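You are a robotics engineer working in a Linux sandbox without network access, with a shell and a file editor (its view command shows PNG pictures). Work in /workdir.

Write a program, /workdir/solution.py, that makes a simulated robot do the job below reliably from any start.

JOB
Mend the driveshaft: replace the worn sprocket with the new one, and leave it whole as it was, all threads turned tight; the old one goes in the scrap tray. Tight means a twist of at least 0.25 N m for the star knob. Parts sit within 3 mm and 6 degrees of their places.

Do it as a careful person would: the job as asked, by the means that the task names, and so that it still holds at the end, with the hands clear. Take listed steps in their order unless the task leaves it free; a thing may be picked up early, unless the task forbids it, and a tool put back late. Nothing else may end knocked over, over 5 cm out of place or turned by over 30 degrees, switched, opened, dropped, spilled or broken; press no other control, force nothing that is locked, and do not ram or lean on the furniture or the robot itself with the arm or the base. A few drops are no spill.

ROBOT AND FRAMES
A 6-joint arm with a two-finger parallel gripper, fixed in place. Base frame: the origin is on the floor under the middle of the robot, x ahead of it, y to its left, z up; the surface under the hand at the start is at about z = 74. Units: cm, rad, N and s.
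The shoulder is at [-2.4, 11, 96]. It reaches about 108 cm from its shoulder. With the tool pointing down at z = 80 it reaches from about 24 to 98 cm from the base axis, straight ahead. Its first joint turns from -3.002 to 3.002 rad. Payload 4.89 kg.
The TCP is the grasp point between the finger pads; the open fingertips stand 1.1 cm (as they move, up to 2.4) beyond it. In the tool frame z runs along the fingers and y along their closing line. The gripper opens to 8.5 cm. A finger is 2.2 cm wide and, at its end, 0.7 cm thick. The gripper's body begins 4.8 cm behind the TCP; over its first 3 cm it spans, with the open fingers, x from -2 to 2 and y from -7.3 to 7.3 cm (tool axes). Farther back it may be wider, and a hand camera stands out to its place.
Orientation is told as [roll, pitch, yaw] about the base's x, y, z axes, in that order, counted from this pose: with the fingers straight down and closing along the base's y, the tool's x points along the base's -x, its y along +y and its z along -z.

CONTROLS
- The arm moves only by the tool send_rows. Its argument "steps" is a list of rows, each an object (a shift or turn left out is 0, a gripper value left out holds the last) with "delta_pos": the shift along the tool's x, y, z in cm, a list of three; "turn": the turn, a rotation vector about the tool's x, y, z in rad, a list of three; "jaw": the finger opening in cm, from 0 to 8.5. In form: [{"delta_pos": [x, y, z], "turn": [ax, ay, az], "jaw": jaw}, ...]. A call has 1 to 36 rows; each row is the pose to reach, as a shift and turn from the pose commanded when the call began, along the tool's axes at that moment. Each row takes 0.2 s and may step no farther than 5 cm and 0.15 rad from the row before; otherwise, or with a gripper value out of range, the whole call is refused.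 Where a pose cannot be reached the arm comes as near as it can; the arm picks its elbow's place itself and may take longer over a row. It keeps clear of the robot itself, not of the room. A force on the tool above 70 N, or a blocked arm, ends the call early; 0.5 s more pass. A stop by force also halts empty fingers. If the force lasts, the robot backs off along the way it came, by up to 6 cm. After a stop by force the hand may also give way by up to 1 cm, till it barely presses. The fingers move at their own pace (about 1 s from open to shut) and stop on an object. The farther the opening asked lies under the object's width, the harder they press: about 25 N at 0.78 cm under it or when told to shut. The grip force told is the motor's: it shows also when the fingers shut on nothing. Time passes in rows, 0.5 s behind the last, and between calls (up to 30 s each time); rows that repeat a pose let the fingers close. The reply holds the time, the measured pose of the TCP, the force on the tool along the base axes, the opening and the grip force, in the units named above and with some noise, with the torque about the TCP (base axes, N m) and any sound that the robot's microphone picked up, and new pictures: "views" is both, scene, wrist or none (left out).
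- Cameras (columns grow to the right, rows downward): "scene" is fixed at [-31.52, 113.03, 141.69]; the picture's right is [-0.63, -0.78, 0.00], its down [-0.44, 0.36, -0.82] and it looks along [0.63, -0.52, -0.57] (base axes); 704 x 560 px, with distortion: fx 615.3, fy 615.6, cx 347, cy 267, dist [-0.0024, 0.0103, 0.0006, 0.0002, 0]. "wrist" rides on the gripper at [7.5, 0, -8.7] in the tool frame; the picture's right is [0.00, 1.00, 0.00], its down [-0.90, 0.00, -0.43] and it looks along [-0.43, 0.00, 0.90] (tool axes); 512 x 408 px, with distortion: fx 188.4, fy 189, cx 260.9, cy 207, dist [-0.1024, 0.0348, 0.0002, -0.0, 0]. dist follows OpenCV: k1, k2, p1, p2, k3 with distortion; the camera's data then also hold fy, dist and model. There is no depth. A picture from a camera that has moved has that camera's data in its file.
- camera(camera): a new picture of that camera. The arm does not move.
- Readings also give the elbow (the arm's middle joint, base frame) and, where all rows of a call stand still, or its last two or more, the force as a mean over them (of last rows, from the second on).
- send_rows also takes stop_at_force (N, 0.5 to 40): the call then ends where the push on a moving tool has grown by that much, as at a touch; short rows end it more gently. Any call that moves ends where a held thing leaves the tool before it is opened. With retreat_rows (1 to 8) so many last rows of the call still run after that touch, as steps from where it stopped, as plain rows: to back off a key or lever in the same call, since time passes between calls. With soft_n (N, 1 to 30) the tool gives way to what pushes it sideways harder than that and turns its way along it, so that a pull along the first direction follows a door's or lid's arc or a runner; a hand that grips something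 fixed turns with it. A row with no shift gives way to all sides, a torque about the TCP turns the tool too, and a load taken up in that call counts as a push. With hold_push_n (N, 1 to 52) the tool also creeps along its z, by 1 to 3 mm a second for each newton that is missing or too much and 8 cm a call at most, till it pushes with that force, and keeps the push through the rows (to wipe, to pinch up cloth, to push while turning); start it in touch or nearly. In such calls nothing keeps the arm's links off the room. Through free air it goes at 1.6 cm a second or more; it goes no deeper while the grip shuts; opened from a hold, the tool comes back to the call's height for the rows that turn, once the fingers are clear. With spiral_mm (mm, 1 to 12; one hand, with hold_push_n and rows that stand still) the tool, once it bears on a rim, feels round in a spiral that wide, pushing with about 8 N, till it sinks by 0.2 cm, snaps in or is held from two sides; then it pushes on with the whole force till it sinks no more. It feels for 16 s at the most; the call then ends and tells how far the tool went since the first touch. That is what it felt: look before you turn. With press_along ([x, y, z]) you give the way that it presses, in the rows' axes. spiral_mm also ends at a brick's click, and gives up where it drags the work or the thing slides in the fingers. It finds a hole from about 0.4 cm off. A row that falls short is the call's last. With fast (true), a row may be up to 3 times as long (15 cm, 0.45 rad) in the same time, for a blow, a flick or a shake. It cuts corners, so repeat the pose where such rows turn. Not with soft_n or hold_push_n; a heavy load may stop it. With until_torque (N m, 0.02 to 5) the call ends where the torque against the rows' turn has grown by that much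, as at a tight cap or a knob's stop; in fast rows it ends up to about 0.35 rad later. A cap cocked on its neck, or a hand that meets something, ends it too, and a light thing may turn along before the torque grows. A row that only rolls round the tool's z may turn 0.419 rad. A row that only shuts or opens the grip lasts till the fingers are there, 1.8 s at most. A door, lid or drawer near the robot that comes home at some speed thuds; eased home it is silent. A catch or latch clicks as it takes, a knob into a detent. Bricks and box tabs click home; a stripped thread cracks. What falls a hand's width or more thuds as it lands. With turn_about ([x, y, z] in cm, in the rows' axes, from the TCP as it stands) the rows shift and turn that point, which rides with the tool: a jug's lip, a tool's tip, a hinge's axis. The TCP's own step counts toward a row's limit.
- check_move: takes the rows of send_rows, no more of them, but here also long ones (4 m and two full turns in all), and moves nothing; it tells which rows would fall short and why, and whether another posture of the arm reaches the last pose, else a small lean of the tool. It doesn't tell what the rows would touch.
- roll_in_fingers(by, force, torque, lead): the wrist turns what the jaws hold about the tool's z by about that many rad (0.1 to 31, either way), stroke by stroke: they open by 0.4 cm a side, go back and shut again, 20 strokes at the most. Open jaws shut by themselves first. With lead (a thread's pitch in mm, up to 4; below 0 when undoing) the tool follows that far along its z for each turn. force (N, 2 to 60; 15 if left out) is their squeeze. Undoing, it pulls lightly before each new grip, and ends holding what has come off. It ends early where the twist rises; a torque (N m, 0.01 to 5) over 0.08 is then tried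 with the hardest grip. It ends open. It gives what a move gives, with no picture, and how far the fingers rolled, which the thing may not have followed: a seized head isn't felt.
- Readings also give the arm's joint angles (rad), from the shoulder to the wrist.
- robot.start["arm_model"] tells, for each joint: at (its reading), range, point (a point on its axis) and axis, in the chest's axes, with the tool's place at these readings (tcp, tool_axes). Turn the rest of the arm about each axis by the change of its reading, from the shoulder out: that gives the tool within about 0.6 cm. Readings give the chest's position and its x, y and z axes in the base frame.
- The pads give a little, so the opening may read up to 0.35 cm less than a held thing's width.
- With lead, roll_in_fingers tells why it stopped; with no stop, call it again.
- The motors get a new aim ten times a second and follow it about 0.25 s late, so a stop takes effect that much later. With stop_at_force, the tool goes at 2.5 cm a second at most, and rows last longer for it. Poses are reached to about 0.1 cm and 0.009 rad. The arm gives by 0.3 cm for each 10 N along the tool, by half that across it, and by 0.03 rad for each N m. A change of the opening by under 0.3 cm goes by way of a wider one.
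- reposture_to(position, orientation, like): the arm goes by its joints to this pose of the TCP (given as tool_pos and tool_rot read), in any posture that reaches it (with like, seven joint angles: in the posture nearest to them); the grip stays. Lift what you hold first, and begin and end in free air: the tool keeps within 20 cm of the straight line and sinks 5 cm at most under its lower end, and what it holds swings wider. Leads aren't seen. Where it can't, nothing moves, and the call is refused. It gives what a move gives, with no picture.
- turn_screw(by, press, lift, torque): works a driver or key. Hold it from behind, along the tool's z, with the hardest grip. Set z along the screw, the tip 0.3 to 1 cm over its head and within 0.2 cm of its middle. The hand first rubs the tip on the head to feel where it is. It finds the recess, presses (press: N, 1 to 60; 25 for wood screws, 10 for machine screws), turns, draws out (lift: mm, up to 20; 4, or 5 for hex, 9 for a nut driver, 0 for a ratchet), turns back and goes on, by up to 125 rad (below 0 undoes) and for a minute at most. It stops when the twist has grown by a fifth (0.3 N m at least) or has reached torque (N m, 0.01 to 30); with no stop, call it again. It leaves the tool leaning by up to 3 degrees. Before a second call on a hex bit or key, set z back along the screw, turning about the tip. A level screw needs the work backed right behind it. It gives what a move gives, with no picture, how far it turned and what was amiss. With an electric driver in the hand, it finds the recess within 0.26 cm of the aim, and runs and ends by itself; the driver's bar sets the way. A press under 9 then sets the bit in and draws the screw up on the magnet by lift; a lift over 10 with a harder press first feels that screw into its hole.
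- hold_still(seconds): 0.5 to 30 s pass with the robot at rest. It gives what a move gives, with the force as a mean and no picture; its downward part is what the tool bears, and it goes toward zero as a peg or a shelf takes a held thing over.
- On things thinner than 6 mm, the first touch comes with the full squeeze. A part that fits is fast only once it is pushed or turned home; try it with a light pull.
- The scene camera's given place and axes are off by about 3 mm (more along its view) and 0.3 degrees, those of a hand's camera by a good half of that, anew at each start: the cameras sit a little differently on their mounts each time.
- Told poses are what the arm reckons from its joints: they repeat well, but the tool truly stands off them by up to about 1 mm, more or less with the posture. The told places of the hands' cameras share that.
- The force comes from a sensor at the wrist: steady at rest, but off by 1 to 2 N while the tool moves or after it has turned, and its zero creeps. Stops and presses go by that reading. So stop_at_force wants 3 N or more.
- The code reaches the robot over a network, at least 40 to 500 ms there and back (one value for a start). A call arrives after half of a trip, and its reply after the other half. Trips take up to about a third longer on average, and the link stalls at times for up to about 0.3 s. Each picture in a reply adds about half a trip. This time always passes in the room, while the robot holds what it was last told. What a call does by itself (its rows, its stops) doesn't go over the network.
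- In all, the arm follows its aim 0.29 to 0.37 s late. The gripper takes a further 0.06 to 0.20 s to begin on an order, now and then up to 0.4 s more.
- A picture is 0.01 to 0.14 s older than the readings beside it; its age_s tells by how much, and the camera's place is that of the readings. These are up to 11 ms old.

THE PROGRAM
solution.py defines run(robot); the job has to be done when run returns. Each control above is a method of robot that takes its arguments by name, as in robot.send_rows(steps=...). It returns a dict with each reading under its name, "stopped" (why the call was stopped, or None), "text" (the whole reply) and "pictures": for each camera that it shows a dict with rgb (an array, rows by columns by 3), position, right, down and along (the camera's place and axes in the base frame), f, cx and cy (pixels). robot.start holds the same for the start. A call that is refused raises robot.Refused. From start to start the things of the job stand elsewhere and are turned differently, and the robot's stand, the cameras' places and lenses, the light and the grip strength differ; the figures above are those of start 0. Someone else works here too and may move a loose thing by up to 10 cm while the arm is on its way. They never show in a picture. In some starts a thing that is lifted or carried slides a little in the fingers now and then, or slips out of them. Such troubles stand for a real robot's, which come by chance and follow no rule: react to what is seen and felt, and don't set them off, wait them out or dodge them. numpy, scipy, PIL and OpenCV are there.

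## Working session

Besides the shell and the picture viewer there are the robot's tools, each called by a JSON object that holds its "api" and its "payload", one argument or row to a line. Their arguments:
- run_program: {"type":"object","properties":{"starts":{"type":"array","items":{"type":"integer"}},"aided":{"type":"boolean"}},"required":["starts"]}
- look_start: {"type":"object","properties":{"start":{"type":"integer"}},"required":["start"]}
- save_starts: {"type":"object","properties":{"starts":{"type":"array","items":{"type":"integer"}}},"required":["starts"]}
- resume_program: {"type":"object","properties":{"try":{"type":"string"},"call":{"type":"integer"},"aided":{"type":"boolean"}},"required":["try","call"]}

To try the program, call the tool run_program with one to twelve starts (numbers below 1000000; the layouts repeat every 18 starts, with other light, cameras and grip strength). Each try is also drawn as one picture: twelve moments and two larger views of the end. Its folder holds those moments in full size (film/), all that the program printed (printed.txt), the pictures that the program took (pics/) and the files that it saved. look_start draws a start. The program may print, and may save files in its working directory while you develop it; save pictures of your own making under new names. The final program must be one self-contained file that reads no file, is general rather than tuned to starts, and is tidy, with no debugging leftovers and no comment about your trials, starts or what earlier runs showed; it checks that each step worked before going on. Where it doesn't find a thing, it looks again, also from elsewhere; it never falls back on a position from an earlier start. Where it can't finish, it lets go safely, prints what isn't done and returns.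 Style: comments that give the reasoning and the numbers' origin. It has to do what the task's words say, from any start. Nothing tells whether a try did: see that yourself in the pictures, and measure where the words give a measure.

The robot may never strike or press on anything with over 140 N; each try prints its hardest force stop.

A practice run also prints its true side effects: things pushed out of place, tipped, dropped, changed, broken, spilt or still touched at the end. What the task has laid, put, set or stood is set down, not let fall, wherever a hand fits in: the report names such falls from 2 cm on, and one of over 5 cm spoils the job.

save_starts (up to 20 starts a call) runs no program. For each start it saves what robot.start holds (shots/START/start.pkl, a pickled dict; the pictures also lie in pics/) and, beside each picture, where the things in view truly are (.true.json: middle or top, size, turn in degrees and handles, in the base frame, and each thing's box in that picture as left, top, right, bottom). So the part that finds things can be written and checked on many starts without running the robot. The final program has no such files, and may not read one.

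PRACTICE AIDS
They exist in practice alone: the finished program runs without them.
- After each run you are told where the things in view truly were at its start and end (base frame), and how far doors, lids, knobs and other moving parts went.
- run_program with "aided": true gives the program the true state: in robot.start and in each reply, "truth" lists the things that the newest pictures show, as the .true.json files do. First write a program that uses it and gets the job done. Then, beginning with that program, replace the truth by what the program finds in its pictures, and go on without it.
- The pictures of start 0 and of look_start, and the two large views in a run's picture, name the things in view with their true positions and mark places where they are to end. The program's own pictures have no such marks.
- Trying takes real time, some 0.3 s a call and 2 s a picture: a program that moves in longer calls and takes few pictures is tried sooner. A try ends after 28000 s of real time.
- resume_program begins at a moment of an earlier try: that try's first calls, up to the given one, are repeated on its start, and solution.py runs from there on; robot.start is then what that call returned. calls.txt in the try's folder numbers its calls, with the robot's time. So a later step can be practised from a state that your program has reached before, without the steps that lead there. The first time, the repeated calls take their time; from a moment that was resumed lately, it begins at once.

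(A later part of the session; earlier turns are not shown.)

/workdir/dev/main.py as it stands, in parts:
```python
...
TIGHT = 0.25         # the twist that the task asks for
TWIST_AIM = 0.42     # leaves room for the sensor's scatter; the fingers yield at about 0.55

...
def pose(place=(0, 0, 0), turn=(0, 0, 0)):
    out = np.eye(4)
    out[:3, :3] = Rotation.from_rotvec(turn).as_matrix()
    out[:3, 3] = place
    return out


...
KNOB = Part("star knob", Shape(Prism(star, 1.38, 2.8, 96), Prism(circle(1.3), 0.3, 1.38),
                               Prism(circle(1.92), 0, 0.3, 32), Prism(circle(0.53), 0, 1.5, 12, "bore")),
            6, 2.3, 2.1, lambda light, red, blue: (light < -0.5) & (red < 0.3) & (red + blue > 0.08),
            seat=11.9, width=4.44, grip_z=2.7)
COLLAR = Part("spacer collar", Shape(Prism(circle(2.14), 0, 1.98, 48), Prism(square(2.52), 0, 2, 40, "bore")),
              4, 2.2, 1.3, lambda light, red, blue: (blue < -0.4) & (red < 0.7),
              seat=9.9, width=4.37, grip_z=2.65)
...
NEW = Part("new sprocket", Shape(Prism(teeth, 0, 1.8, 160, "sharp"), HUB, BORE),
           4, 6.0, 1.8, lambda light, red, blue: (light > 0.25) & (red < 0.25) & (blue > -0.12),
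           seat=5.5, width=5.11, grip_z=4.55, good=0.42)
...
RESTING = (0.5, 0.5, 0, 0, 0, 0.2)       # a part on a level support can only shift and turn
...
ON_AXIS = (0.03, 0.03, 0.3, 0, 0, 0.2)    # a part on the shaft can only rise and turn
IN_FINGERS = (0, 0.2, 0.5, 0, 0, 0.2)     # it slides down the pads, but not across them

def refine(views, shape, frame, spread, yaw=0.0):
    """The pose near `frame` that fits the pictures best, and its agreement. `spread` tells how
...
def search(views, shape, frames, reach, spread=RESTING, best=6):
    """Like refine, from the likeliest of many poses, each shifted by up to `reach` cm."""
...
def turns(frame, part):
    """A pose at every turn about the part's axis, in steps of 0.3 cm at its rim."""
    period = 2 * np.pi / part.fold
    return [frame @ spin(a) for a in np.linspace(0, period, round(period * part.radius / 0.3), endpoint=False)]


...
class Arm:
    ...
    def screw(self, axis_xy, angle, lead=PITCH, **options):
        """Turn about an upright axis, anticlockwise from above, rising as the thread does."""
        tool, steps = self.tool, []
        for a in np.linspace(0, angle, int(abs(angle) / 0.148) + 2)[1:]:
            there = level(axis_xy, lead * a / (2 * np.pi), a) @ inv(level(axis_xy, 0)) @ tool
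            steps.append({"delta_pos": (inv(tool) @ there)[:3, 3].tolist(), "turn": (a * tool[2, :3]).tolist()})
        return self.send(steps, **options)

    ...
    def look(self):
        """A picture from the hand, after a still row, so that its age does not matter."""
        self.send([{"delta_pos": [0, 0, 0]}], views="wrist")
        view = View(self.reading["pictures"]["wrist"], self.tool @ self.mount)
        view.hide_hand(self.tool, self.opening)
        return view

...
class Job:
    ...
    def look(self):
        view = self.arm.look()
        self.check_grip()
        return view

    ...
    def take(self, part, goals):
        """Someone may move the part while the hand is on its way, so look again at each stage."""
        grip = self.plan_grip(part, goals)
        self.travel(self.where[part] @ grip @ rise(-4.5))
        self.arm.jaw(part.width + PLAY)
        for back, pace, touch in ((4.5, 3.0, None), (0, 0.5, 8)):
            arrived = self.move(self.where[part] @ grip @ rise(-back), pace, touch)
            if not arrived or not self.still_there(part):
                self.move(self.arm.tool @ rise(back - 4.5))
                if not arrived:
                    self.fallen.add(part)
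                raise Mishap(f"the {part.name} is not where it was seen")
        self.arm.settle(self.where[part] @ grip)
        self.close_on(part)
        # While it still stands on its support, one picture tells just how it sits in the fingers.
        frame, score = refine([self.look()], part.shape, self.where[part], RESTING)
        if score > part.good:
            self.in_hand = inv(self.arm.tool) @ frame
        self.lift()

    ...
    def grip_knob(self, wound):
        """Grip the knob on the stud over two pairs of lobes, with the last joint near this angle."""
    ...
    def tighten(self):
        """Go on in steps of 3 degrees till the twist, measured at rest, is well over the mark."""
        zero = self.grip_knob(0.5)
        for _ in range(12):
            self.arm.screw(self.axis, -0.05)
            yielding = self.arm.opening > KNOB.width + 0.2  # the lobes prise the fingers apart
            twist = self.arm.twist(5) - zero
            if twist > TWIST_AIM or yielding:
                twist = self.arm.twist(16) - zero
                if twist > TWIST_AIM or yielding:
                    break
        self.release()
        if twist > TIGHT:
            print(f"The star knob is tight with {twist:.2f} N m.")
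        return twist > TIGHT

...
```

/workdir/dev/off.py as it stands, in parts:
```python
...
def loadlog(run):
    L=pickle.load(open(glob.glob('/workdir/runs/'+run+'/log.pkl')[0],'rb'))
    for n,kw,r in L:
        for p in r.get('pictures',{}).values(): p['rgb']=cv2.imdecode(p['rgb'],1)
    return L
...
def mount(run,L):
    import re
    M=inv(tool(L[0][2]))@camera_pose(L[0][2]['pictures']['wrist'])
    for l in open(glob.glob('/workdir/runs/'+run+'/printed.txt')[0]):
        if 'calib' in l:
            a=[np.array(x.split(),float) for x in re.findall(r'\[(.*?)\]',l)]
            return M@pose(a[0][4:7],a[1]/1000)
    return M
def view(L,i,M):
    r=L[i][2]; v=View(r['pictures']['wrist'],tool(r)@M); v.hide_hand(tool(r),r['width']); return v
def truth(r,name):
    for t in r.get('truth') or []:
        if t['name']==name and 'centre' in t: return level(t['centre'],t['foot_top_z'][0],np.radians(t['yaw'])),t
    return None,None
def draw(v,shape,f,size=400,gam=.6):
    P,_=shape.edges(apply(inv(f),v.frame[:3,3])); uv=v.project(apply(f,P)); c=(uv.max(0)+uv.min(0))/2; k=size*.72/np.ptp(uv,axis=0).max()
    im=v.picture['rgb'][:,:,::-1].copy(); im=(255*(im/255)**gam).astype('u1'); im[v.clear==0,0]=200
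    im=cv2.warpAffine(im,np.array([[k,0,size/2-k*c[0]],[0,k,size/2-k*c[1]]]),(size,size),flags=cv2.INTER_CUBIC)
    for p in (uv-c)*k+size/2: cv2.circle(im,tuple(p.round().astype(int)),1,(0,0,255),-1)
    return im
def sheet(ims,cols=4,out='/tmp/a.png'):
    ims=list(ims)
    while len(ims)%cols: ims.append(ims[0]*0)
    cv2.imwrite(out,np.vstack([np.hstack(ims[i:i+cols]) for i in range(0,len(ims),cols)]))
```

```bash
cd /workdir && sed -n 213,260p runs/012_start7/printed.txt | cut -c1-200; grep -n calib runs/012_start*/printed.txt; grep -n 'search plate\|search star knob find_shaft' runs/012_start7/printed.txt
```

```text
#172 find>travel>lift t390 [49.73, 63.95, 92.96] [0.009, -0.005, 0.778] F [0.4, -0.5, -0.6] Tz -0.02 w 7.28 0.1  
#173 find>travel t392 [31.31, 60.06, 93.03] [-0.003, 0.0, 1.093] F [0.2, 0.1, -0.1] Tz -0.01 w 7.28 0.0  
#174 find>look>look t394 [31.28, 60.04, 93.04] [-0.002, 0.0, 1.091] F [0.2, -0.8, 0.1] Tz -0.02 w 7.28 0.2  
    fit spacer collar find>recognise>refine score 0.91 [31.26 60.03 74.  ] y59.2 t0.0 | true [31.4, 60.1, 75.0] foot 74.0 y-30.0 t0
#175 take>travel t396 [31.29, 60.04, 93.04] [-0.002, 0.0, 1.033] F [0.6, 0.7, 0.1] Tz -0.03 w 7.28 0.0  
#176 take>jaw t397 [31.29, 60.03, 93.04] [-0.002, 0.0, 1.031] F [0.8, 0.7, -0.4] Tz -0.03 w 6.6 0.1  
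#177 take t400 [31.24, 60.01, 81.06] [-0.002, 0.0, 1.031] F [0.2, 0.2, 0.5] Tz -0.01 w 6.6 0.1  
#178 take>still_there>look>look t401 [31.24, 60.02, 81.07] [-0.002, 0.0, 1.031] F [0.5, 0.5, 0.4] Tz -0.02 w 6.6 0.1  
    fit spacer collar take>still_there>recognise>refine score 0.91 [31.28 60.02 74.  ] y59.2 t0.0 | true [31.4, 60.1, 75.0] foot 74.0 y-30.0 t0
#179 take t404 [31.26, 60.02, 76.72] [0.003, 0.007, 1.04] F [-0.5, -0.4, 0.9] Tz 0.01 w 6.6 0.2  
#180 take>still_there>look>look t405 [31.25, 60.01, 76.72] [0.003, 0.007, 1.04] F [-0.5, -0.6, 0.5] Tz 0.0 w 6.6 0.1  
    fit spacer collar take>still_there>recognise>refine score 0.93 [31.28 60.01 74.  ] y58.7 t0.0 | true [31.4, 60.1, 75.0] foot 74.0 y-30.0 t0
#181 take>close_on>jaw t407 [31.26, 60.01, 76.73] [0.003, 0.007, 1.038] F [0.0, -1.0, 0.7] Tz 0.0 w 4.32 27.8  
#182 take>look>look t409 [31.26, 60.01, 76.73] [0.002, 0.007, 1.04] F [0.1, -1.0, 0.6] Tz 0.0 w 4.32 27.8  
    fit spacer collar take>refine score 0.94 [31.28 60.03 74.  ] y58.9 t0.0 | true [31.3, 60.1, 75.0] foot 74.0 y-30.0 t0
#183 take>lift t412 [31.23, 59.97, 91.09] [0.003, 0.007, 1.04] F [-0.1, -0.3, -2.6] Tz 0.0 w 4.32 28.4  
#184 held_pose>measure_held>look>look t413 [31.23, 59.97, 91.09] [0.003, 0.007, 1.04] F [-0.7, 0.0, -2.6] Tz -0.01 w 4.32 28.0  
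    fit spacer collar line_up>held_pose>measure_held>refine score 0.73 [31.24 60.   88.33] y56.4 t0.1 | true [31.3, 60.0, 89.4] foot 88.4 y-30.0 t0
#185 slide_on>line_up>travel t416 [49.74, 63.86, 91.21] [0.002, 0.0, 0.838] F [-1.5, -0.9, -2.2] Tz -0.01 w 4.32 27.8  
#186 held_pose>measure_held>look>look t417 [49.73, 63.86, 91.23] [0.002, 0.0, 0.838] F [-1.4, -0.5, -2.5] Tz -0.01 w 4.32 27.7  
    fit spacer collar line_up>held_pose>measure_held>refine score 0.62 [49.75 63.9  88.45] y44.6 t0.4 | true [49.8, 63.9, 89.5] foot 88.5 y-42.0 t0
#187 slide_on>line_up t419 [49.81, 63.96, 90.24] [0.005, 0.009, 0.838] F [0.3, 0.2, -0.9] Tz 0.01 w 4.32 27.4  
#188 held_pose>measure_held>look>look t420 [49.8, 63.96, 90.19] [0.005, 0.009, 0.838] F [0.4, 0.1, -0.4] Tz 0.0 w 4.32 27.7  
    fit spacer collar line_up>held_pose>measure_held>refine score 0.71 [49.8  63.99 87.43] y45.4 t0.2 | true [49.9, 64.0, 88.5] foot 87.5 y-42.0 t0
#189 slide_on t424 [49.83, 63.94, 88.03] [0.005, 0.009, 0.827] F [0.6, 0.0, 0.2] Tz -0.04 w 4.32 27.7 STOP stopped in row 10: the force on the tool changed by as much as was asked; the commanded pose 
#190 slide_on>wait t425 [49.83, 63.94, 88.03] [0.005, 0.009, 0.829] F [0.8, 0.0, 0.0] Tz -0.02 w 4.32 27.5  
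#191 held_pose>measure_held>look>look t426 [49.83, 63.94, 88.03] [0.005, 0.009, 0.829] F [0.8, 0.1, -0.1] Tz -0.02 w 4.32 28.1  
    fit spacer collar slide_on>held_pose>measure_held>refine score 0.86 [49.84 63.95 85.3 ] y47.5 t0.2 | true [49.9, 64.0, 86.3] foot 85.3 y-43.0 t0
#192 held_pose>measure_held>look>look t428 [49.83, 63.94, 88.03] [0.005, 0.009, 0.829] F [0.7, 0.3, -0.3] Tz -0.02 w 4.32 28.1  
    fit spacer collar line_up>held_pose>measure_held>refine score 0.86 [49.85 63.95 85.3 ] y47.6 t0.2 | true [49.9, 64.0, 86.3] foot 85.3 y-43.0 t0
#193 slide_on>line_up>travel>lift t430 [49.8, 63.97, 91.15] [0.005, 0.009, 0.829] F [-0.4, 0.0, -2.0] Tz -0.01 w 4.32 28.2  
#194 slide_on>line_up>travel t432 [49.8, 63.97, 91.1] [0.005, 0.009, 0.829] F [-0.5, -0.1, -2.3] Tz -0.01 w 4.32 27.7  
#195 slide_on>line_up>travel t433 [49.66, 64.02, 91.12] [-0.004, 0.003, 0.78] F [0.2, -0.9, -1.5] Tz 0.0 w 4.32 27.8  
#196 held_pose>measure_held>look>look t434 [49.68, 64.01, 91.11] [-0.003, 0.004, 0.778] F [-0.1, -0.7, -1.5] Tz 0.0 w 4.32 27.6  
    fit spacer collar line_up>held_pose>measure_held>refine score 0.67 [49.72 64.02 88.34] y48.1 t0.3 | true [49.8, 64.0, 89.4] foot 88.4 y-45.0 t0
#197 slide_on>line_up t436 [49.73, 63.93, 90.26] [0.0, 0.011, 0.723] F [-0.1, 0.1, -1.0] Tz 0.02 w 4.32 27.9  
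#198 held_pose>measure_held>look>look t437 [49.73, 63.93, 90.26] [0.0, 0.011, 0.723] F [0.0, 0.0, -0.6] Tz 0.0 w 4.32 27.9  
    fit spacer collar line_up>held_pose>measure_held>refine score 0.70 [49.75 63.93 87.51] y46.5 t0.2 | true [49.8, 63.9, 88.6] foot 87.5 y-49.0 t0
#199 held_pose>measure_held>look>look t439 [49.73, 63.93, 90.26] [0.0, 0.011, 0.723] F [-0.4, -0.2, -0.5] Tz 0.01 w 4.32 27.7  
    fit spacer collar line_up>held_pose>measure_held>refine score 0.71 [49.75 63.92 87.51] y46.5 t0.2 | true [49.8, 63.9, 88.6] foot 87.5 y-49.0 t0
#200 slide_on>line_up t440 [49.77, 63.97, 90.28] [0.009, 0.009, 0.689] F [0.8, -0.4, -2.6] Tz -0.01 w 4.32 28.3  
#201 held_pose>measure_held>look>look t442 [49.77, 63.96, 90.29] [0.009, 0.009, 0.689] F [0.5, -0.2, -2.3] Tz 0.0 w 4.32 27.6  
    fit spacer collar line_up>held_pose>measure_held>refine score 0.73 [49.78 63.98 87.53] y44.5 t0.4 | true [49.8, 64.0, 88.6] foot 87.6 y-51.0 t0
#202 slide_on t445 [49.77, 63.99, 88.1] [-0.002, 0.002, 0.691] F [-0.6, 0.2, 0.3] Tz 0.01 w 4.32 27.0 STOP stopped in row 11: the force on the tool changed by as much as was asked; the commanded pose 
#203 slide_on>wait t446 [49.77, 63.99, 88.1] [-0.001, 0.002, 0.693] F [-1.0, 0.7, 0.0] Tz 0.01 w 4.32 27.7  
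#204 held_pose>measure_held>look>look t448 [49.77, 63.99, 88.1] [-0.001, 0.002, 0.693] F [-0.5, 0.5, 0.3] Tz 0.01 w 4.32 27.9  
    fit spacer collar slide_on>held_pose>measure_held>refine score 0.85 [49.81 64.   85.37] y39.9 t0.3 | true [49.9, 64.0, 86.4] foot 85.4 y-50.0 t0
Trying again: the spacer collar does not go down the shaft.
runs/012_start0/printed.txt:16:    calib [ 0.02  0.02 -0.    0.   -0.05 -0.05 -0.02] [-3.14  2.42  1.18] [0.97 0.83 0.99 0.79 0.98 0.78]
runs/012_start4/printed.txt:17:    calib [ 0.28 -0.    0.    0.01 -0.21  0.07 -0.03] [-3.18  0.17  0.56] [0.99 0.83 0.99 0.86 0.98 0.72]
runs/012_start5/printed.txt:16:    calib [-0.14  0.03  0.    0.    0.13 -0.13  0.09] [-5.28  1.77  0.48] [0.99 0.81 0.99 0.84 0.98 0.81]
runs/012_start7/printed.txt:17:    calib [-0.37  0.02  0.01 -0.01  0.29 -0.27 -0.02] [-4.51  1.96  0.23] [0.95 0.81 0.98 0.8  0.98 0.82]
6:    search plate survey>find_shaft>search score 0.89 [50.21 63.72 74.  ] y44.4 t0.0 
```

```bash
cd /workdir && cat dev/off.py; grep -n 'slide_on\|Trying' runs/012_start5/printed.txt | cut -c1-200 | head -40
```

```text
import sys,pickle,glob; sys.path.insert(0,'/workdir/dev')
from main import *
np.set_printoptions(precision=2,suppress=True,linewidth=200)
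def fmt(T): return '%s y%.1f t%.1f' % (T[:3,3], np.degrees(yaw_of(T)), np.degrees(tilt_of(T)))
def loadlog(run):
    L=pickle.load(open(glob.glob('/workdir/runs/'+run+'/log.pkl')[0],'rb'))
    for n,kw,r in L:
        for p in r.get('pictures',{}).values(): p['rgb']=cv2.imdecode(p['rgb'],1)
    return L
def tool(r): return pose(r['tool_pos'],Rotation.from_euler('xyz',r['tool_rot']).as_rotvec())@DOWN
def mount(run,L):
    import re
    M=inv(tool(L[0][2]))@camera_pose(L[0][2]['pictures']['wrist'])
    for l in open(glob.glob('/workdir/runs/'+run+'/printed.txt')[0]):
        if 'calib' in l:
            a=[np.array(x.split(),float) for x in re.findall(r'\[(.*?)\]',l)]
            return M@pose(a[0][4:7],a[1]/1000)
    return M
def view(L,i,M):
    r=L[i][2]; v=View(r['pictures']['wrist'],tool(r)@M); v.hide_hand(tool(r),r['width']); return v
def truth(r,name):
    for t in r.get('truth') or []:
        if t['name']==name and 'centre' in t: return level(t['centre'],t['foot_top_z'][0],np.radians(t['yaw'])),t
    return None,None
def draw(v,shape,f,size=400,gam=.6):
    P,_=shape.edges(apply(inv(f),v.frame[:3,3])); uv=v.project(apply(f,P)); c=(uv.max(0)+uv.min(0))/2; k=size*.72/np.ptp(uv,axis=0).max()
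    im=v.picture['rgb'][:,:,::-1].copy(); im=(255*(im/255)**gam).astype('u1'); im[v.clear==0,0]=200
    im=cv2.warpAffine(im,np.array([[k,0,size/2-k*c[0]],[0,k,size/2-k*c[1]]]),(size,size),flags=cv2.INTER_CUBIC)
    for p in (uv-c)*k+size/2: cv2.circle(im,tuple(p.round().astype(int)),1,(0,0,255),-1)
    return im
def sheet(ims,cols=4,out='/tmp/a.png'):
    ims=list(ims)
    while len(ims)%cols: ims.append(ims[0]*0)
    cv2.imwrite(out,np.vstack([np.hstack(ims[i:i+cols]) for i in range(0,len(ims),cols)]))
194:#157 slide_on>line_up>travel t317 [39.32, 67.61, 92.93] [0.0, -0.004, 1.306] F [-1.2, 1.0, -0.9] Tz -0.04 w 5.19 43.8  
197:#159 slide_on>line_up t319 [39.31, 67.54, 92.08] [0.0, -0.004, 1.306] F [0.0, -0.1, -2.3] Tz 0.02 w 5.19 43.8  
200:#161 slide_on t323 [39.24, 67.61, 90.17] [0.0, -0.004, 1.306] F [0.6, 0.1, -2.0] Tz -0.01 w 5.19 43.8 STOP stopped in row 10: the force on the tool changed by as much as was asked; the commanded p
201:#162 slide_on>wait t324 [39.32, 67.55, 90.15] [0.002, -0.002, 1.306] F [-1.1, -0.2, -0.7] Tz -0.01 w 5.19 43.6  
203:    fit new sprocket slide_on>held_pose>measure_held>refine score 0.68 [39.3  67.52 85.59] y44.8 t0.2 | true [39.3, 67.5, 87.8] foot 85.5 y63.0 t0
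206:#165 slide_on>line_up>travel>lift t329 [39.33, 67.53, 92.95] [0.0, -0.004, 1.306] F [0.2, 0.0, -3.2] Tz -0.01 w 5.19 44.2  
207:#166 slide_on>line_up>travel t330 [39.33, 67.53, 92.92] [0.0, -0.004, 1.306] F [0.3, -0.1, -3.0] Tz -0.02 w 5.19 43.7  
208:#167 slide_on>line_up>travel t331 [39.22, 67.55, 92.99] [0.007, -0.003, 1.312] F [0.7, 0.6, -3.3] Tz -0.02 w 5.19 44.0  
211:#169 slide_on>line_up t334 [39.34, 67.55, 92.06] [0.005, -0.003, 1.313] F [-0.3, -0.3, -1.6] Tz 0.02 w 5.19 44.1  
214:#171 slide_on t337 [39.34, 67.55, 90.15] [0.007, -0.005, 1.309] F [0.0, 0.3, -1.5] Tz -0.01 w 5.19 43.8 STOP stopped in row 10: the force on the tool changed by as much as was asked; the commanded
215:#172 slide_on>wait t338 [39.34, 67.56, 90.16] [0.005, -0.005, 1.311] F [0.1, 0.1, -2.4] Tz 0.0 w 5.19 43.6  
217:    fit new sprocket slide_on>held_pose>measure_held>refine score 0.68 [39.31 67.54 85.6 ] y45.0 t0.2 | true [39.3, 67.5, 87.8] foot 85.5 y63.0 t0
218:Trying again: the new sprocket does not go down the shaft.
254:#201 slide_on>line_up>travel t386 [39.37, 67.54, 92.96] [0.003, -0.004, 1.307] F [-0.2, 0.4, -2.5] Tz -0.02 w 5.19 44.2  
257:#203 slide_on>line_up t389 [39.31, 67.49, 91.98] [0.002, 0.005, 1.307] F [0.1, -0.1, -2.9] Tz 0.02 w 5.19 43.7  
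260:#205 slide_on t393 [39.35, 67.54, 90.12] [0.004, 0.005, 1.307] F [0.4, 0.3, -1.1] Tz -0.01 w 5.19 44.0 STOP stopped in row 10: the force on the tool changed by as much as was asked; the commanded 
261:#206 slide_on>wait t394 [39.36, 67.54, 90.13] [0.002, 0.005, 1.307] F [0.5, 0.2, -1.5] Tz 0.0 w 5.19 43.7  
263:    fit new sprocket slide_on>held_pose>measure_held>refine score 0.69 [39.33 67.51 85.62] y44.8 t0.1 | true [39.3, 67.5, 87.8] foot 85.6 y63.0 t0
266:#209 slide_on>line_up>travel>lift t398 [39.37, 67.53, 92.92] [0.002, 0.005, 1.307] F [0.3, 0.1, -3.4] Tz -0.02 w 5.19 43.1  
267:#210 slide_on>line_up>travel t399 [39.25, 67.54, 92.92] [0.002, 0.005, 1.307] F [0.0, -0.1, -2.8] Tz -0.03 w 5.19 43.4  
268:#211 slide_on>line_up>travel t400 [39.37, 67.55, 92.83] [0.004, 0.005, 1.316] F [-0.4, -0.1, -2.4] Tz -0.02 w 5.19 44.6  
271:#213 slide_on>line_up t403 [39.31, 67.53, 92.0] [0.003, 0.005, 1.307] F [0.3, 0.3, -1.9] Tz 0.01 w 5.19 44.0  
274:#215 slide_on t407 [39.31, 67.57, 90.09] [0.003, 0.005, 1.307] F [0.0, 0.3, -1.5] Tz -0.01 w 5.19 44.1 STOP stopped in row 10: the force on the tool changed by as much as was asked; the commanded 
275:#216 slide_on>wait t408 [39.31, 67.56, 90.1] [0.002, 0.005, 1.307] F [-0.4, 0.5, -2.2] Tz 0.0 w 5.19 43.5  
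277:    fit new sprocket slide_on>held_pose>measure_held>refine score 0.68 [39.29 67.53 85.59] y44.8 t0.1 | true [39.3, 67.5, 87.8] foot 85.6 y63.0 t0
278:Trying again: the new sprocket does not go down the shaft.
315:#246 slide_on>line_up>travel t456 [39.34, 67.59, 92.85] [0.007, 0.004, 1.3] F [-1.2, -0.4, -2.7] Tz -0.03 w 5.19 44.0  
318:#248 slide_on>line_up t459 [39.34, 67.54, 92.04] [-0.004, 0.002, 1.309] F [0.5, 0.4, -1.4] Tz 0.01 w 5.19 43.6  
321:#250 slide_on t463 [39.36, 67.58, 90.11] [-0.002, 0.002, 1.309] F [0.1, 1.0, -2.3] Tz 0.0 w 5.19 43.9 STOP stopped in row 10: the force on the tool changed by as much as was asked; the commanded p
322:#251 slide_on>wait t464 [39.36, 67.58, 90.12] [-0.002, 0.002, 1.309] F [-0.2, 0.7, -3.1] Tz 0.0 w 5.19 43.6  
324:    fit new sprocket slide_on>held_pose>measure_held>refine score 0.70 [39.35 67.55 85.61] y45.3 t0.2 | true [39.3, 67.5, 87.8] foot 85.6 y63.0 t0
327:#254 slide_on>line_up>travel>lift t468 [39.27, 67.59, 92.87] [-0.002, 0.002, 1.309] F [-0.4, -0.5, -2.9] Tz -0.02 w 5.19 43.9  
328:#255 slide_on>line_up>travel t469 [39.35, 67.46, 92.9] [-0.002, 0.002, 1.309] F [0.0, 0.0, -2.4] Tz -0.02 w 5.19 43.9  
329:#256 slide_on>line_up>travel t470 [39.26, 67.56, 92.98] [-0.002, -0.007, 1.3] F [-0.3, 0.1, -2.6] Tz 0.0 w 5.19 44.2  
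332:#258 slide_on>line_up t473 [39.32, 67.56, 91.99] [-0.002, 0.004, 1.3] F [0.4, -0.5, -2.2] Tz 0.02 w 5.19 43.7  
335:#260 slide_on t477 [39.33, 67.5, 90.13] [0.0, -0.002, 1.3] F [0.3, 0.1, -1.7] Tz -0.01 w 5.19 43.8 STOP stopped in row 10: the force on the tool changed by as much as was asked; the commanded pose
336:#261 slide_on>wait t478 [39.34, 67.5, 90.14] [0.0, 0.0, 1.3] F [-0.1, 0.1, -2.7] Tz -0.01 w 5.19 43.2  
338:    fit new sprocket slide_on>held_pose>measure_held>refine score 0.70 [39.33 67.49 85.63] y44.8 t0.0 | true [39.3, 67.5, 87.8] foot 85.6 y63.0 t0
339:Trying again: the new sprocket does not go down the shaft.
368:Trying again: the new sprocket is not where it was seen.
```

```bash
cd /workdir && cat > /tmp/v.py <<'E'
import sys; sys.path.insert(0,'dev')
from off import *
run='012_start7'; L=loadlog(run); M=mount(run,L)
ims=[]
for i in (182,184,188,198):
    v=view(L,i,M); f,t=truth(L[i][2],'spacer collar'); f=pose((-.08,-.04,0))@f
    ims.append(draw(v,COLLAR.shape,f))
run='012_start5'; L=loadlog(run); M=mount(run,L)
idx=[i for i in range(140,162) if L[i][2].get('pictures')]
print(idx)
for i in idx[-7:-3]:
    v=view(L,i,M); f,t=truth(L[i][2],'new sprocket')
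    ims.append(draw(v,NEW.shape,f))
sheet(ims)
E
python /tmp/v.py; grep -n 'new sprocket' runs/012_start5/printed.txt | cut -c1-200 | head -8
```

```text
[143, 144, 146, 150, 152, 154, 156, 158, 160]
18:    search new sprocket survey>recognise>spot>search score 0.74 [61.06 64.98 74.  ] y4.0 t0.0 | true [60.8, 65.2, 76.2] foot 74.0 y22.0 t0
179:    fit new sprocket find>recognise>refine score 0.84 [60.77 65.2  74.  ] y3.8 t0.0 | true [60.8, 65.2, 76.2] foot 74.0 y22.0 t0
184:    fit new sprocket take>still_there>recognise>refine score 0.81 [60.76 65.21 74.  ] y4.0 t0.0 | true [60.8, 65.2, 76.2] foot 74.0 y22.0 t0
187:    fit new sprocket take>still_there>recognise>refine score 0.79 [60.77 65.22 74.  ] y4.0 t0.0 | true [60.8, 65.2, 76.2] foot 74.0 y22.0 t0
190:    fit new sprocket take>refine score 0.78 [60.76 65.23 74.  ] y4.0 t0.0 | true [60.8, 65.3, 76.2] foot 74.0 y22.0 t0
193:    fit new sprocket line_up>held_pose>measure_held>refine score 0.78 [60.82 65.29 88.36] y4.0 t0.1 | true [60.8, 65.3, 90.5] foot 88.3 y22.0 t0
196:    fit new sprocket line_up>held_pose>measure_held>refine score 0.69 [39.33 67.58 88.39] y44.8 t0.1 | true [39.3, 67.6, 90.6] foot 88.3 y63.0 t0
199:    fit new sprocket line_up>held_pose>measure_held>refine score 0.69 [39.29 67.52 87.52] y44.8 t0.1 | true [39.3, 67.5, 89.7] foot 87.5 y63.0 t0
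```

View /tmp/a.png

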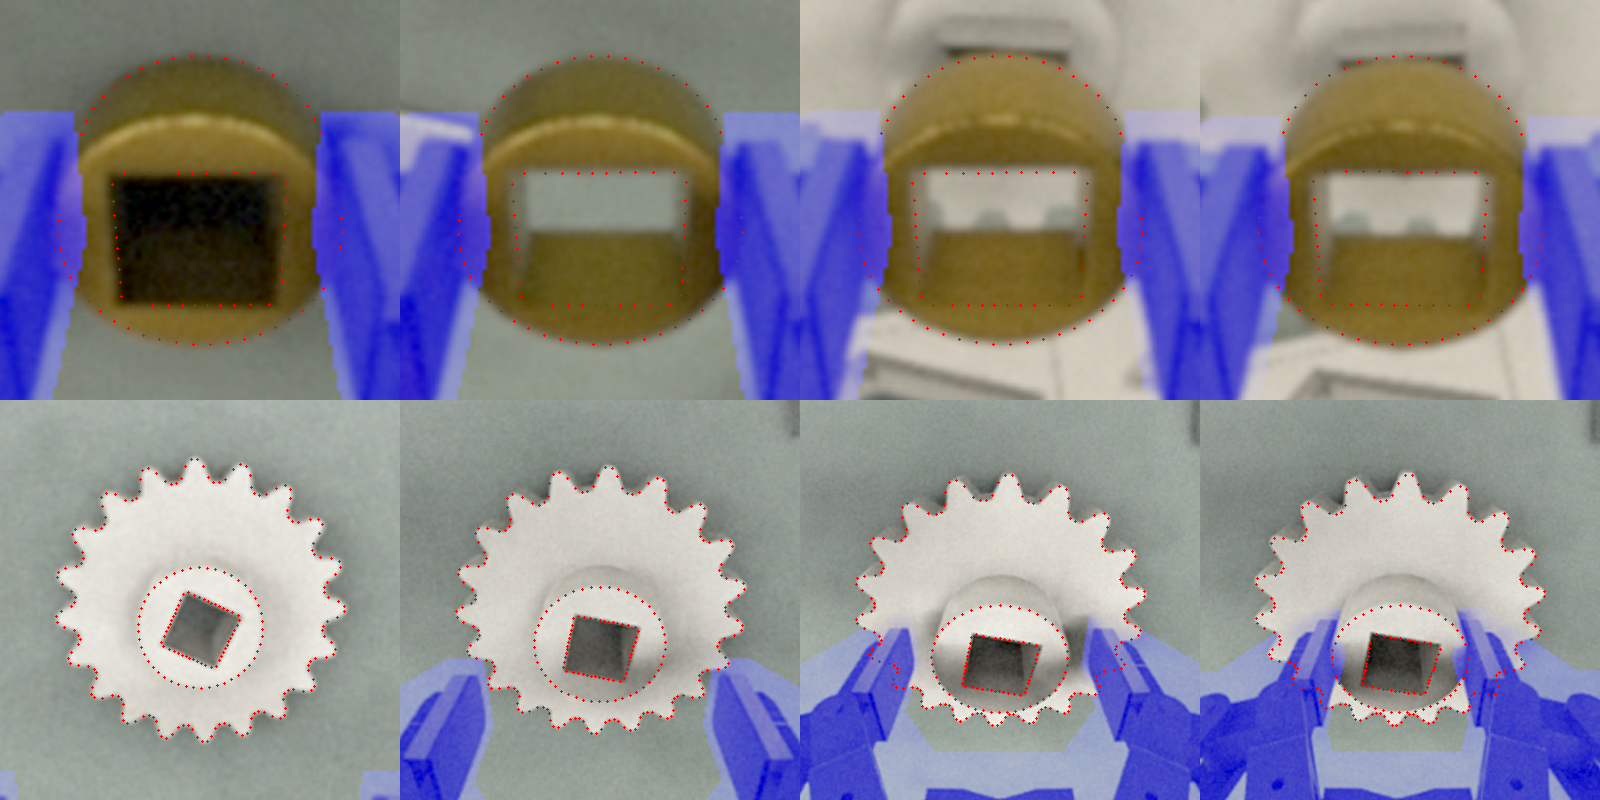

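```bash
cd /workdir && grep -B8 -A3 'not where it was seen' runs/012_start4/printed.txt runs/012_start5/printed.txt -h | cut -c1-200; grep 'tighten' runs/012_start0/printed.txt | grep -v 'twist>wait' | cut -c1-170; for s in 0 4 5; do grep 'tighten' runs/012_start$s/printed.txt | awk '/twist>wait/{for(i=1;i<=NF;i++) if($i=="Tz") printf "%s ", $(i+1)} /tighten>screw/{printf "\n w %s: ", $(NF-1)}'; echo; done
```

```text
    fit star knob find>recognise>refine score 0.72 [42.87 54.96 74.  ] y150.4 t0.0 | true [42.9, 55.0, 75.4] foot 74.0 y90.0 t0
#191 take>travel t365 [42.84, 54.94, 92.99] [-0.002, -0.003, 0.529] F [0.3, -0.3, 0.4] Tz 0.01 w 6.6 0.0  
#192 take>jaw t366 [42.85, 54.94, 92.99] [-0.002, -0.003, 0.531] F [0.2, -0.2, 0.3] Tz 0.0 w 6.6 0.1  
#193 take t368 [42.86, 55.0, 81.17] [0.002, 0.007, 0.531] F [-0.2, -0.1, 0.7] Tz 0.01 w 6.6 0.2  
#194 take>still_there>look>look t369 [42.86, 55.0, 81.2] [0.002, 0.005, 0.53] F [-0.5, -0.3, 0.4] Tz 0.0 w 6.6 0.1  
    fit star knob take>still_there>recognise>refine score 0.13 [42.91 54.96 74.  ] y147.4 t0.0 | true [36.7, 49.0, 75.4] foot 74.0 y90.0 t0
    search star knob still_there>recognise>spot>search score 0.94 [36.69 48.96 74.  ] y30.1 t0.0 | true [36.7, 49.0, 75.4] foot 74.0 y90.0 t0
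#195 take t370 [42.86, 55.0, 81.2] [0.002, 0.005, 0.53] F [-0.4, -0.4, 0.6] Tz 0.01 w 6.6 0.1  
Trying again: the star knob is not where it was seen.
#196 find>travel>lift t372 [42.83, 54.98, 93.01] [0.002, 0.005, 0.53] F [0.0, 0.1, -0.4] Tz -0.01 w 6.6 0.1  
#197 find>travel t374 [36.64, 49.01, 93.03] [0.0, -0.007, 0.925] F [0.8, 0.5, -0.2] Tz 0.0 w 6.6 0.0  
#198 find>look>look t375 [36.66, 49.02, 93.02] [0.0, -0.005, 0.925] F [1.0, 0.4, -0.3] Tz 0.0 w 6.6 0.1  
--
    fit new sprocket find>recognise>refine score 0.80 [21.29 62.51 74.  ] y30.0 t0.0 | true [21.3, 62.5, 76.2] foot 74.0 y48.0 t0
#280 take>travel t508 [21.28, 62.54, 93.0] [-0.002, 0.0, 1.046] F [-0.3, -0.3, -0.5] Tz -0.01 w 7.31 0.1  
#281 take>jaw t510 [21.28, 62.54, 93.0] [-0.002, 0.0, 1.046] F [-0.3, 0.0, -0.5] Tz -0.02 w 7.31 0.0  
#282 take t512 [21.3, 62.46, 83.06] [-0.002, 0.0, 1.046] F [0.0, 0.0, -0.4] Tz -0.01 w 7.31 0.1  
#283 take>still_there>look>look t513 [21.3, 62.46, 83.1] [-0.002, 0.0, 1.046] F [-0.2, 0.0, -0.5] Tz 0.0 w 7.31 0.2  
    fit new sprocket take>still_there>recognise>refine score -0.02 [21.26 62.46 74.  ] y31.8 t0.0 | true [14.5, 58.6, 76.2] foot 74.0 y48.0 t0
    search new sprocket still_there>recognise>spot>search score 0.89 [14.45 58.58 74.  ] y47.9 t0.0 | true [14.5, 58.6, 76.2] foot 74.0 y48.0 t0
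#284 take t514 [21.3, 62.46, 83.09] [-0.002, 0.0, 1.046] F [0.0, 0.3, -0.4] Tz 0.0 w 7.31 0.1  
Trying again: the new sprocket is not where it was seen.
#285 find>travel>lift t516 [21.39, 62.43, 93.03] [-0.002, -0.002, 1.046] F [-0.3, 0.1, -1.0] Tz -0.02 w 7.31 0.0  
#286 find>travel t518 [14.48, 58.59, 93.01] [0.005, -0.002, 1.332] F [-0.2, 0.5, -0.1] Tz -0.03 w 7.31 0.0  
#287 find>look>look t518 [14.48, 58.59, 93.01] [0.005, 0.0, 1.33] F [0.0, 0.1, 0.3] Tz -0.02 w 7.31 0.0  
#332 tighten>grip_knob>look>look t601 [39.24, 60.48, 88.56] [0.005, 0.0, 0.934] F [-0.7, 0.0, 0.7] Tz -0.04 w 6.65 0.0  
    search star knob screw_on>tighten>grip_knob>search score 0.84 [39.23 60.46 85.88] y53.2 t0.0 | true [39.2, 60.5, 87.3] foot 85.9 y113.0 t0
#333 screw_on>tighten>grip_knob t603 [39.24, 60.48, 88.56] [0.005, 0.0, 0.934] F [-0.5, -0.2, 0.3] Tz -0.04 w 6.65 0.1  
#334 tighten>grip_knob>close_on>jaw t604 [39.23, 60.49, 88.58] [-0.004, 0.002, 0.933] F [-2.7, -1.3, 1.8] Tz -0.11 w 4.44 24.5  
#335 screw_on>tighten>screw t605 [39.23, 60.49, 88.57] [-0.001, 0.001, 0.898] F [-1.4, 1.1, 0.3] Tz 0.44 w 4.44 24.9  
#341 screw_on>tighten>screw t612 [39.23, 60.48, 88.55] [-0.002, 0.002, 0.852] F [-0.9, 0.1, 0.4] Tz 0.57 w 4.44 24.3  
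#363 screw_on>tighten>screw t635 [39.23, 60.48, 88.54] [-0.002, 0.0, 0.805] F [0.5, -0.6, 0.8] Tz 0.56 w 4.49 24.8  
#369 screw_on>tighten>screw t642 [39.22, 60.47, 88.53] [-0.002, 0.0, 0.749] F [-0.2, -1.7, 0.2] Tz 0.53 w 4.49 25.0  
#391 screw_on>tighten>screw t666 [39.23, 60.48, 88.62] [-0.002, 0.0, 0.721] F [-0.1, -1.5, 0.8] Tz 0.95 w 4.49 24.5  
#413 screw_on>tighten>screw t690 [39.22, 60.46, 88.65] [-0.002, 0.002, 0.658] F [-0.7, -0.5, 1.0] Tz 0.98 w 4.56 24.9  
#435 screw_on>tighten>screw t713 [39.23, 60.46, 88.57] [-0.002, 0.002, 0.621] F [-0.4, -0.9, 1.1] Tz 1.15 w 4.56 25.0  
#457 screw_on>tighten>screw t737 [39.21, 60.46, 88.54] [-0.002, 0.002, 0.56] F [-0.6, -1.7, 1.1] Tz 0.92 w 4.63 24.6  
#463 screw_on>tighten>screw t744 [39.18, 60.45, 88.53] [-0.002, 0.004, 0.508] F [-0.7, -0.3, 0.6] Tz 0.78 w 4.68 25.2  
#485 screw_on>tighten>release>jaw t769 [39.31, 60.44, 88.57] [0.0, -0.002, 0.483] F [-1.7, -1.1, 1.1] Tz -0.06 w 6.67 0.0  

 w 4.44: 0.02 0.16 0.16 0.15 -0.1 
 w 4.44: 0.45 0.43 0.42 0.29 0.36 0.17 -0.04 -0.08 0.16 0.11 -0.06 -0.11 0.32 0.32 0.33 0.08 -0.14 0.16 0.29 0.02 0.03 
 w 4.49: 0.35 0.5 0.33 0.05 -0.04 
 w 4.49: 0.58 0.22 0.5 0.09 0.55 0.2 0.55 0.02 0.51 0.07 0.31 0.3 0.49 0.01 0.53 0.06 0.03 0.14 0.0 0.42 -0.04 
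 w 4.49: 0.54 0.81 0.61 0.61 0.22 0.34 0.04 0.25 0.26 0.13 0.53 0.53 0.07 0.2 0.37 0.63 0.58 0.48 0.64 0.52 0.08 
 w 4.56: 0.33 0.56 0.53 0.58 0.36 0.13 0.62 0.33 0.32 0.57 0.39 0.24 0.27 0.44 0.39 0.32 0.29 0.3 0.51 0.49 0.42 
 w 4.56: 0.55 0.68 0.6 0.51 0.42 0.31 0.31 0.45 0.32 0.08 0.28 0.36 0.36 0.35 -0.04 0.05 -0.1 -0.01 0.01 0.03 -0.04 
 w 4.63: 0.47 0.28 0.19 0.09 0.14 
 w 4.68: 0.49 0.51 0.22 0.47 0.34 -0.06 0.21 0.36 0.05 -0.02 0.35 0.42 0.44 0.09 0.09 0.27 0.42 0.17 0.34 0.25 0.42 

 w 4.44: 0.03 0.19 0.16 -0.07 0.27 
 w 4.44: 0.26 0.19 0.16 0.19 -0.06 
 w 4.44: 0.49 0.25 0.07 0.05 0.04 
 w 4.49: 0.58 0.15 0.18 0.28 0.42 
 w 4.49: 0.58 0.56 0.52 0.23 0.24 
 w 4.49: 0.58 0.76 0.45 0.58 0.61 0.2 0.63 0.34 0.34 0.65 0.27 0.41 0.46 0.18 0.63 0.55 0.28 0.6 0.2 0.63 0.55 

 w 4.44: -0.16 0.28 -0.24 0.11 0.29 
 w 4.44: 0.56 -0.17 0.54 0.48 -0.2 
 w 4.44: -0.02 0.31 0.38 0.23 -0.14 
 w 4.44: 0.18 0.2 0.44 -0.14 0.71 
 w 4.47: 0.95 0.53 0.18 0.64 0.07 0.25 0.09 0.36 0.78 0.72 0.75 0.33 0.35 0.74 0.62 0.17 0.09 0.36 0.42 0.76 0.58 
```

```bash
cd /workdir && python - <<'E'
s=open('dev/main.py').read()
def rep(a,b):
    global s
    assert s.count(a)==1,(s.count(a),a)
    s=s.replace(a,b)
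rep("IN_FINGERS = (0, 0.2, 0.5, 0, 0, 0.2)     # it slides down the pads, but not across them",
    "IN_FINGERS = (0, 0.2, 0.5, 0, 0, 0)       # the pads centre it, and its weight slides it down")
rep("""        frame, score = refine([self.look()], part.shape, self.where[part], RESTING)
        if score > part.good:
            self.in_hand""","""        # Only from this near does a sprocket's bore tell one tooth from the next.
        frame, score = search([self.look()], part.shape, turns(self.where[part], part), 0, best=10)
        if score > part.good:
            self.in_hand""")
rep("""        zero = self.grip_knob(0.5)
        for _ in range(12):
            self.arm.screw(self.axis, -0.05)
            yielding = self.arm.opening > KNOB.width + 0.2  # the lobes prise the fingers apart
            twist = self.arm.twist(5) - zero
            if twist > TWIST_AIM or yielding:
                twist = self.arm.twist(16) - zero
                if twist > TWIST_AIM or yielding:
                    break
""","""        zero, twist = self.grip_knob(0.5), 0.0
        for _ in range(12):
            self.arm.screw(self.axis, -0.05)
            if self.arm.twist(4) - zero > TIGHT:  # worth a longer measurement
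                twist = max(twist, self.arm.twist(16) - zero)
            if twist > TWIST_AIM or self.arm.opening > KNOB.width + 0.2:  # the lobes prise the pads apart
                break
""")
rep("TWIST_AIM = 0.42     # leaves room for the sensor's scatter; the fingers yield at about 0.55",
    "TWIST_AIM = 0.4      # three times the scatter of a measurement (0.05) more than that")
open('dev/main.py','w').write(s)
E
cat dev/main.py dev/wrap.py > solution.py
```

```text
(no output)
```

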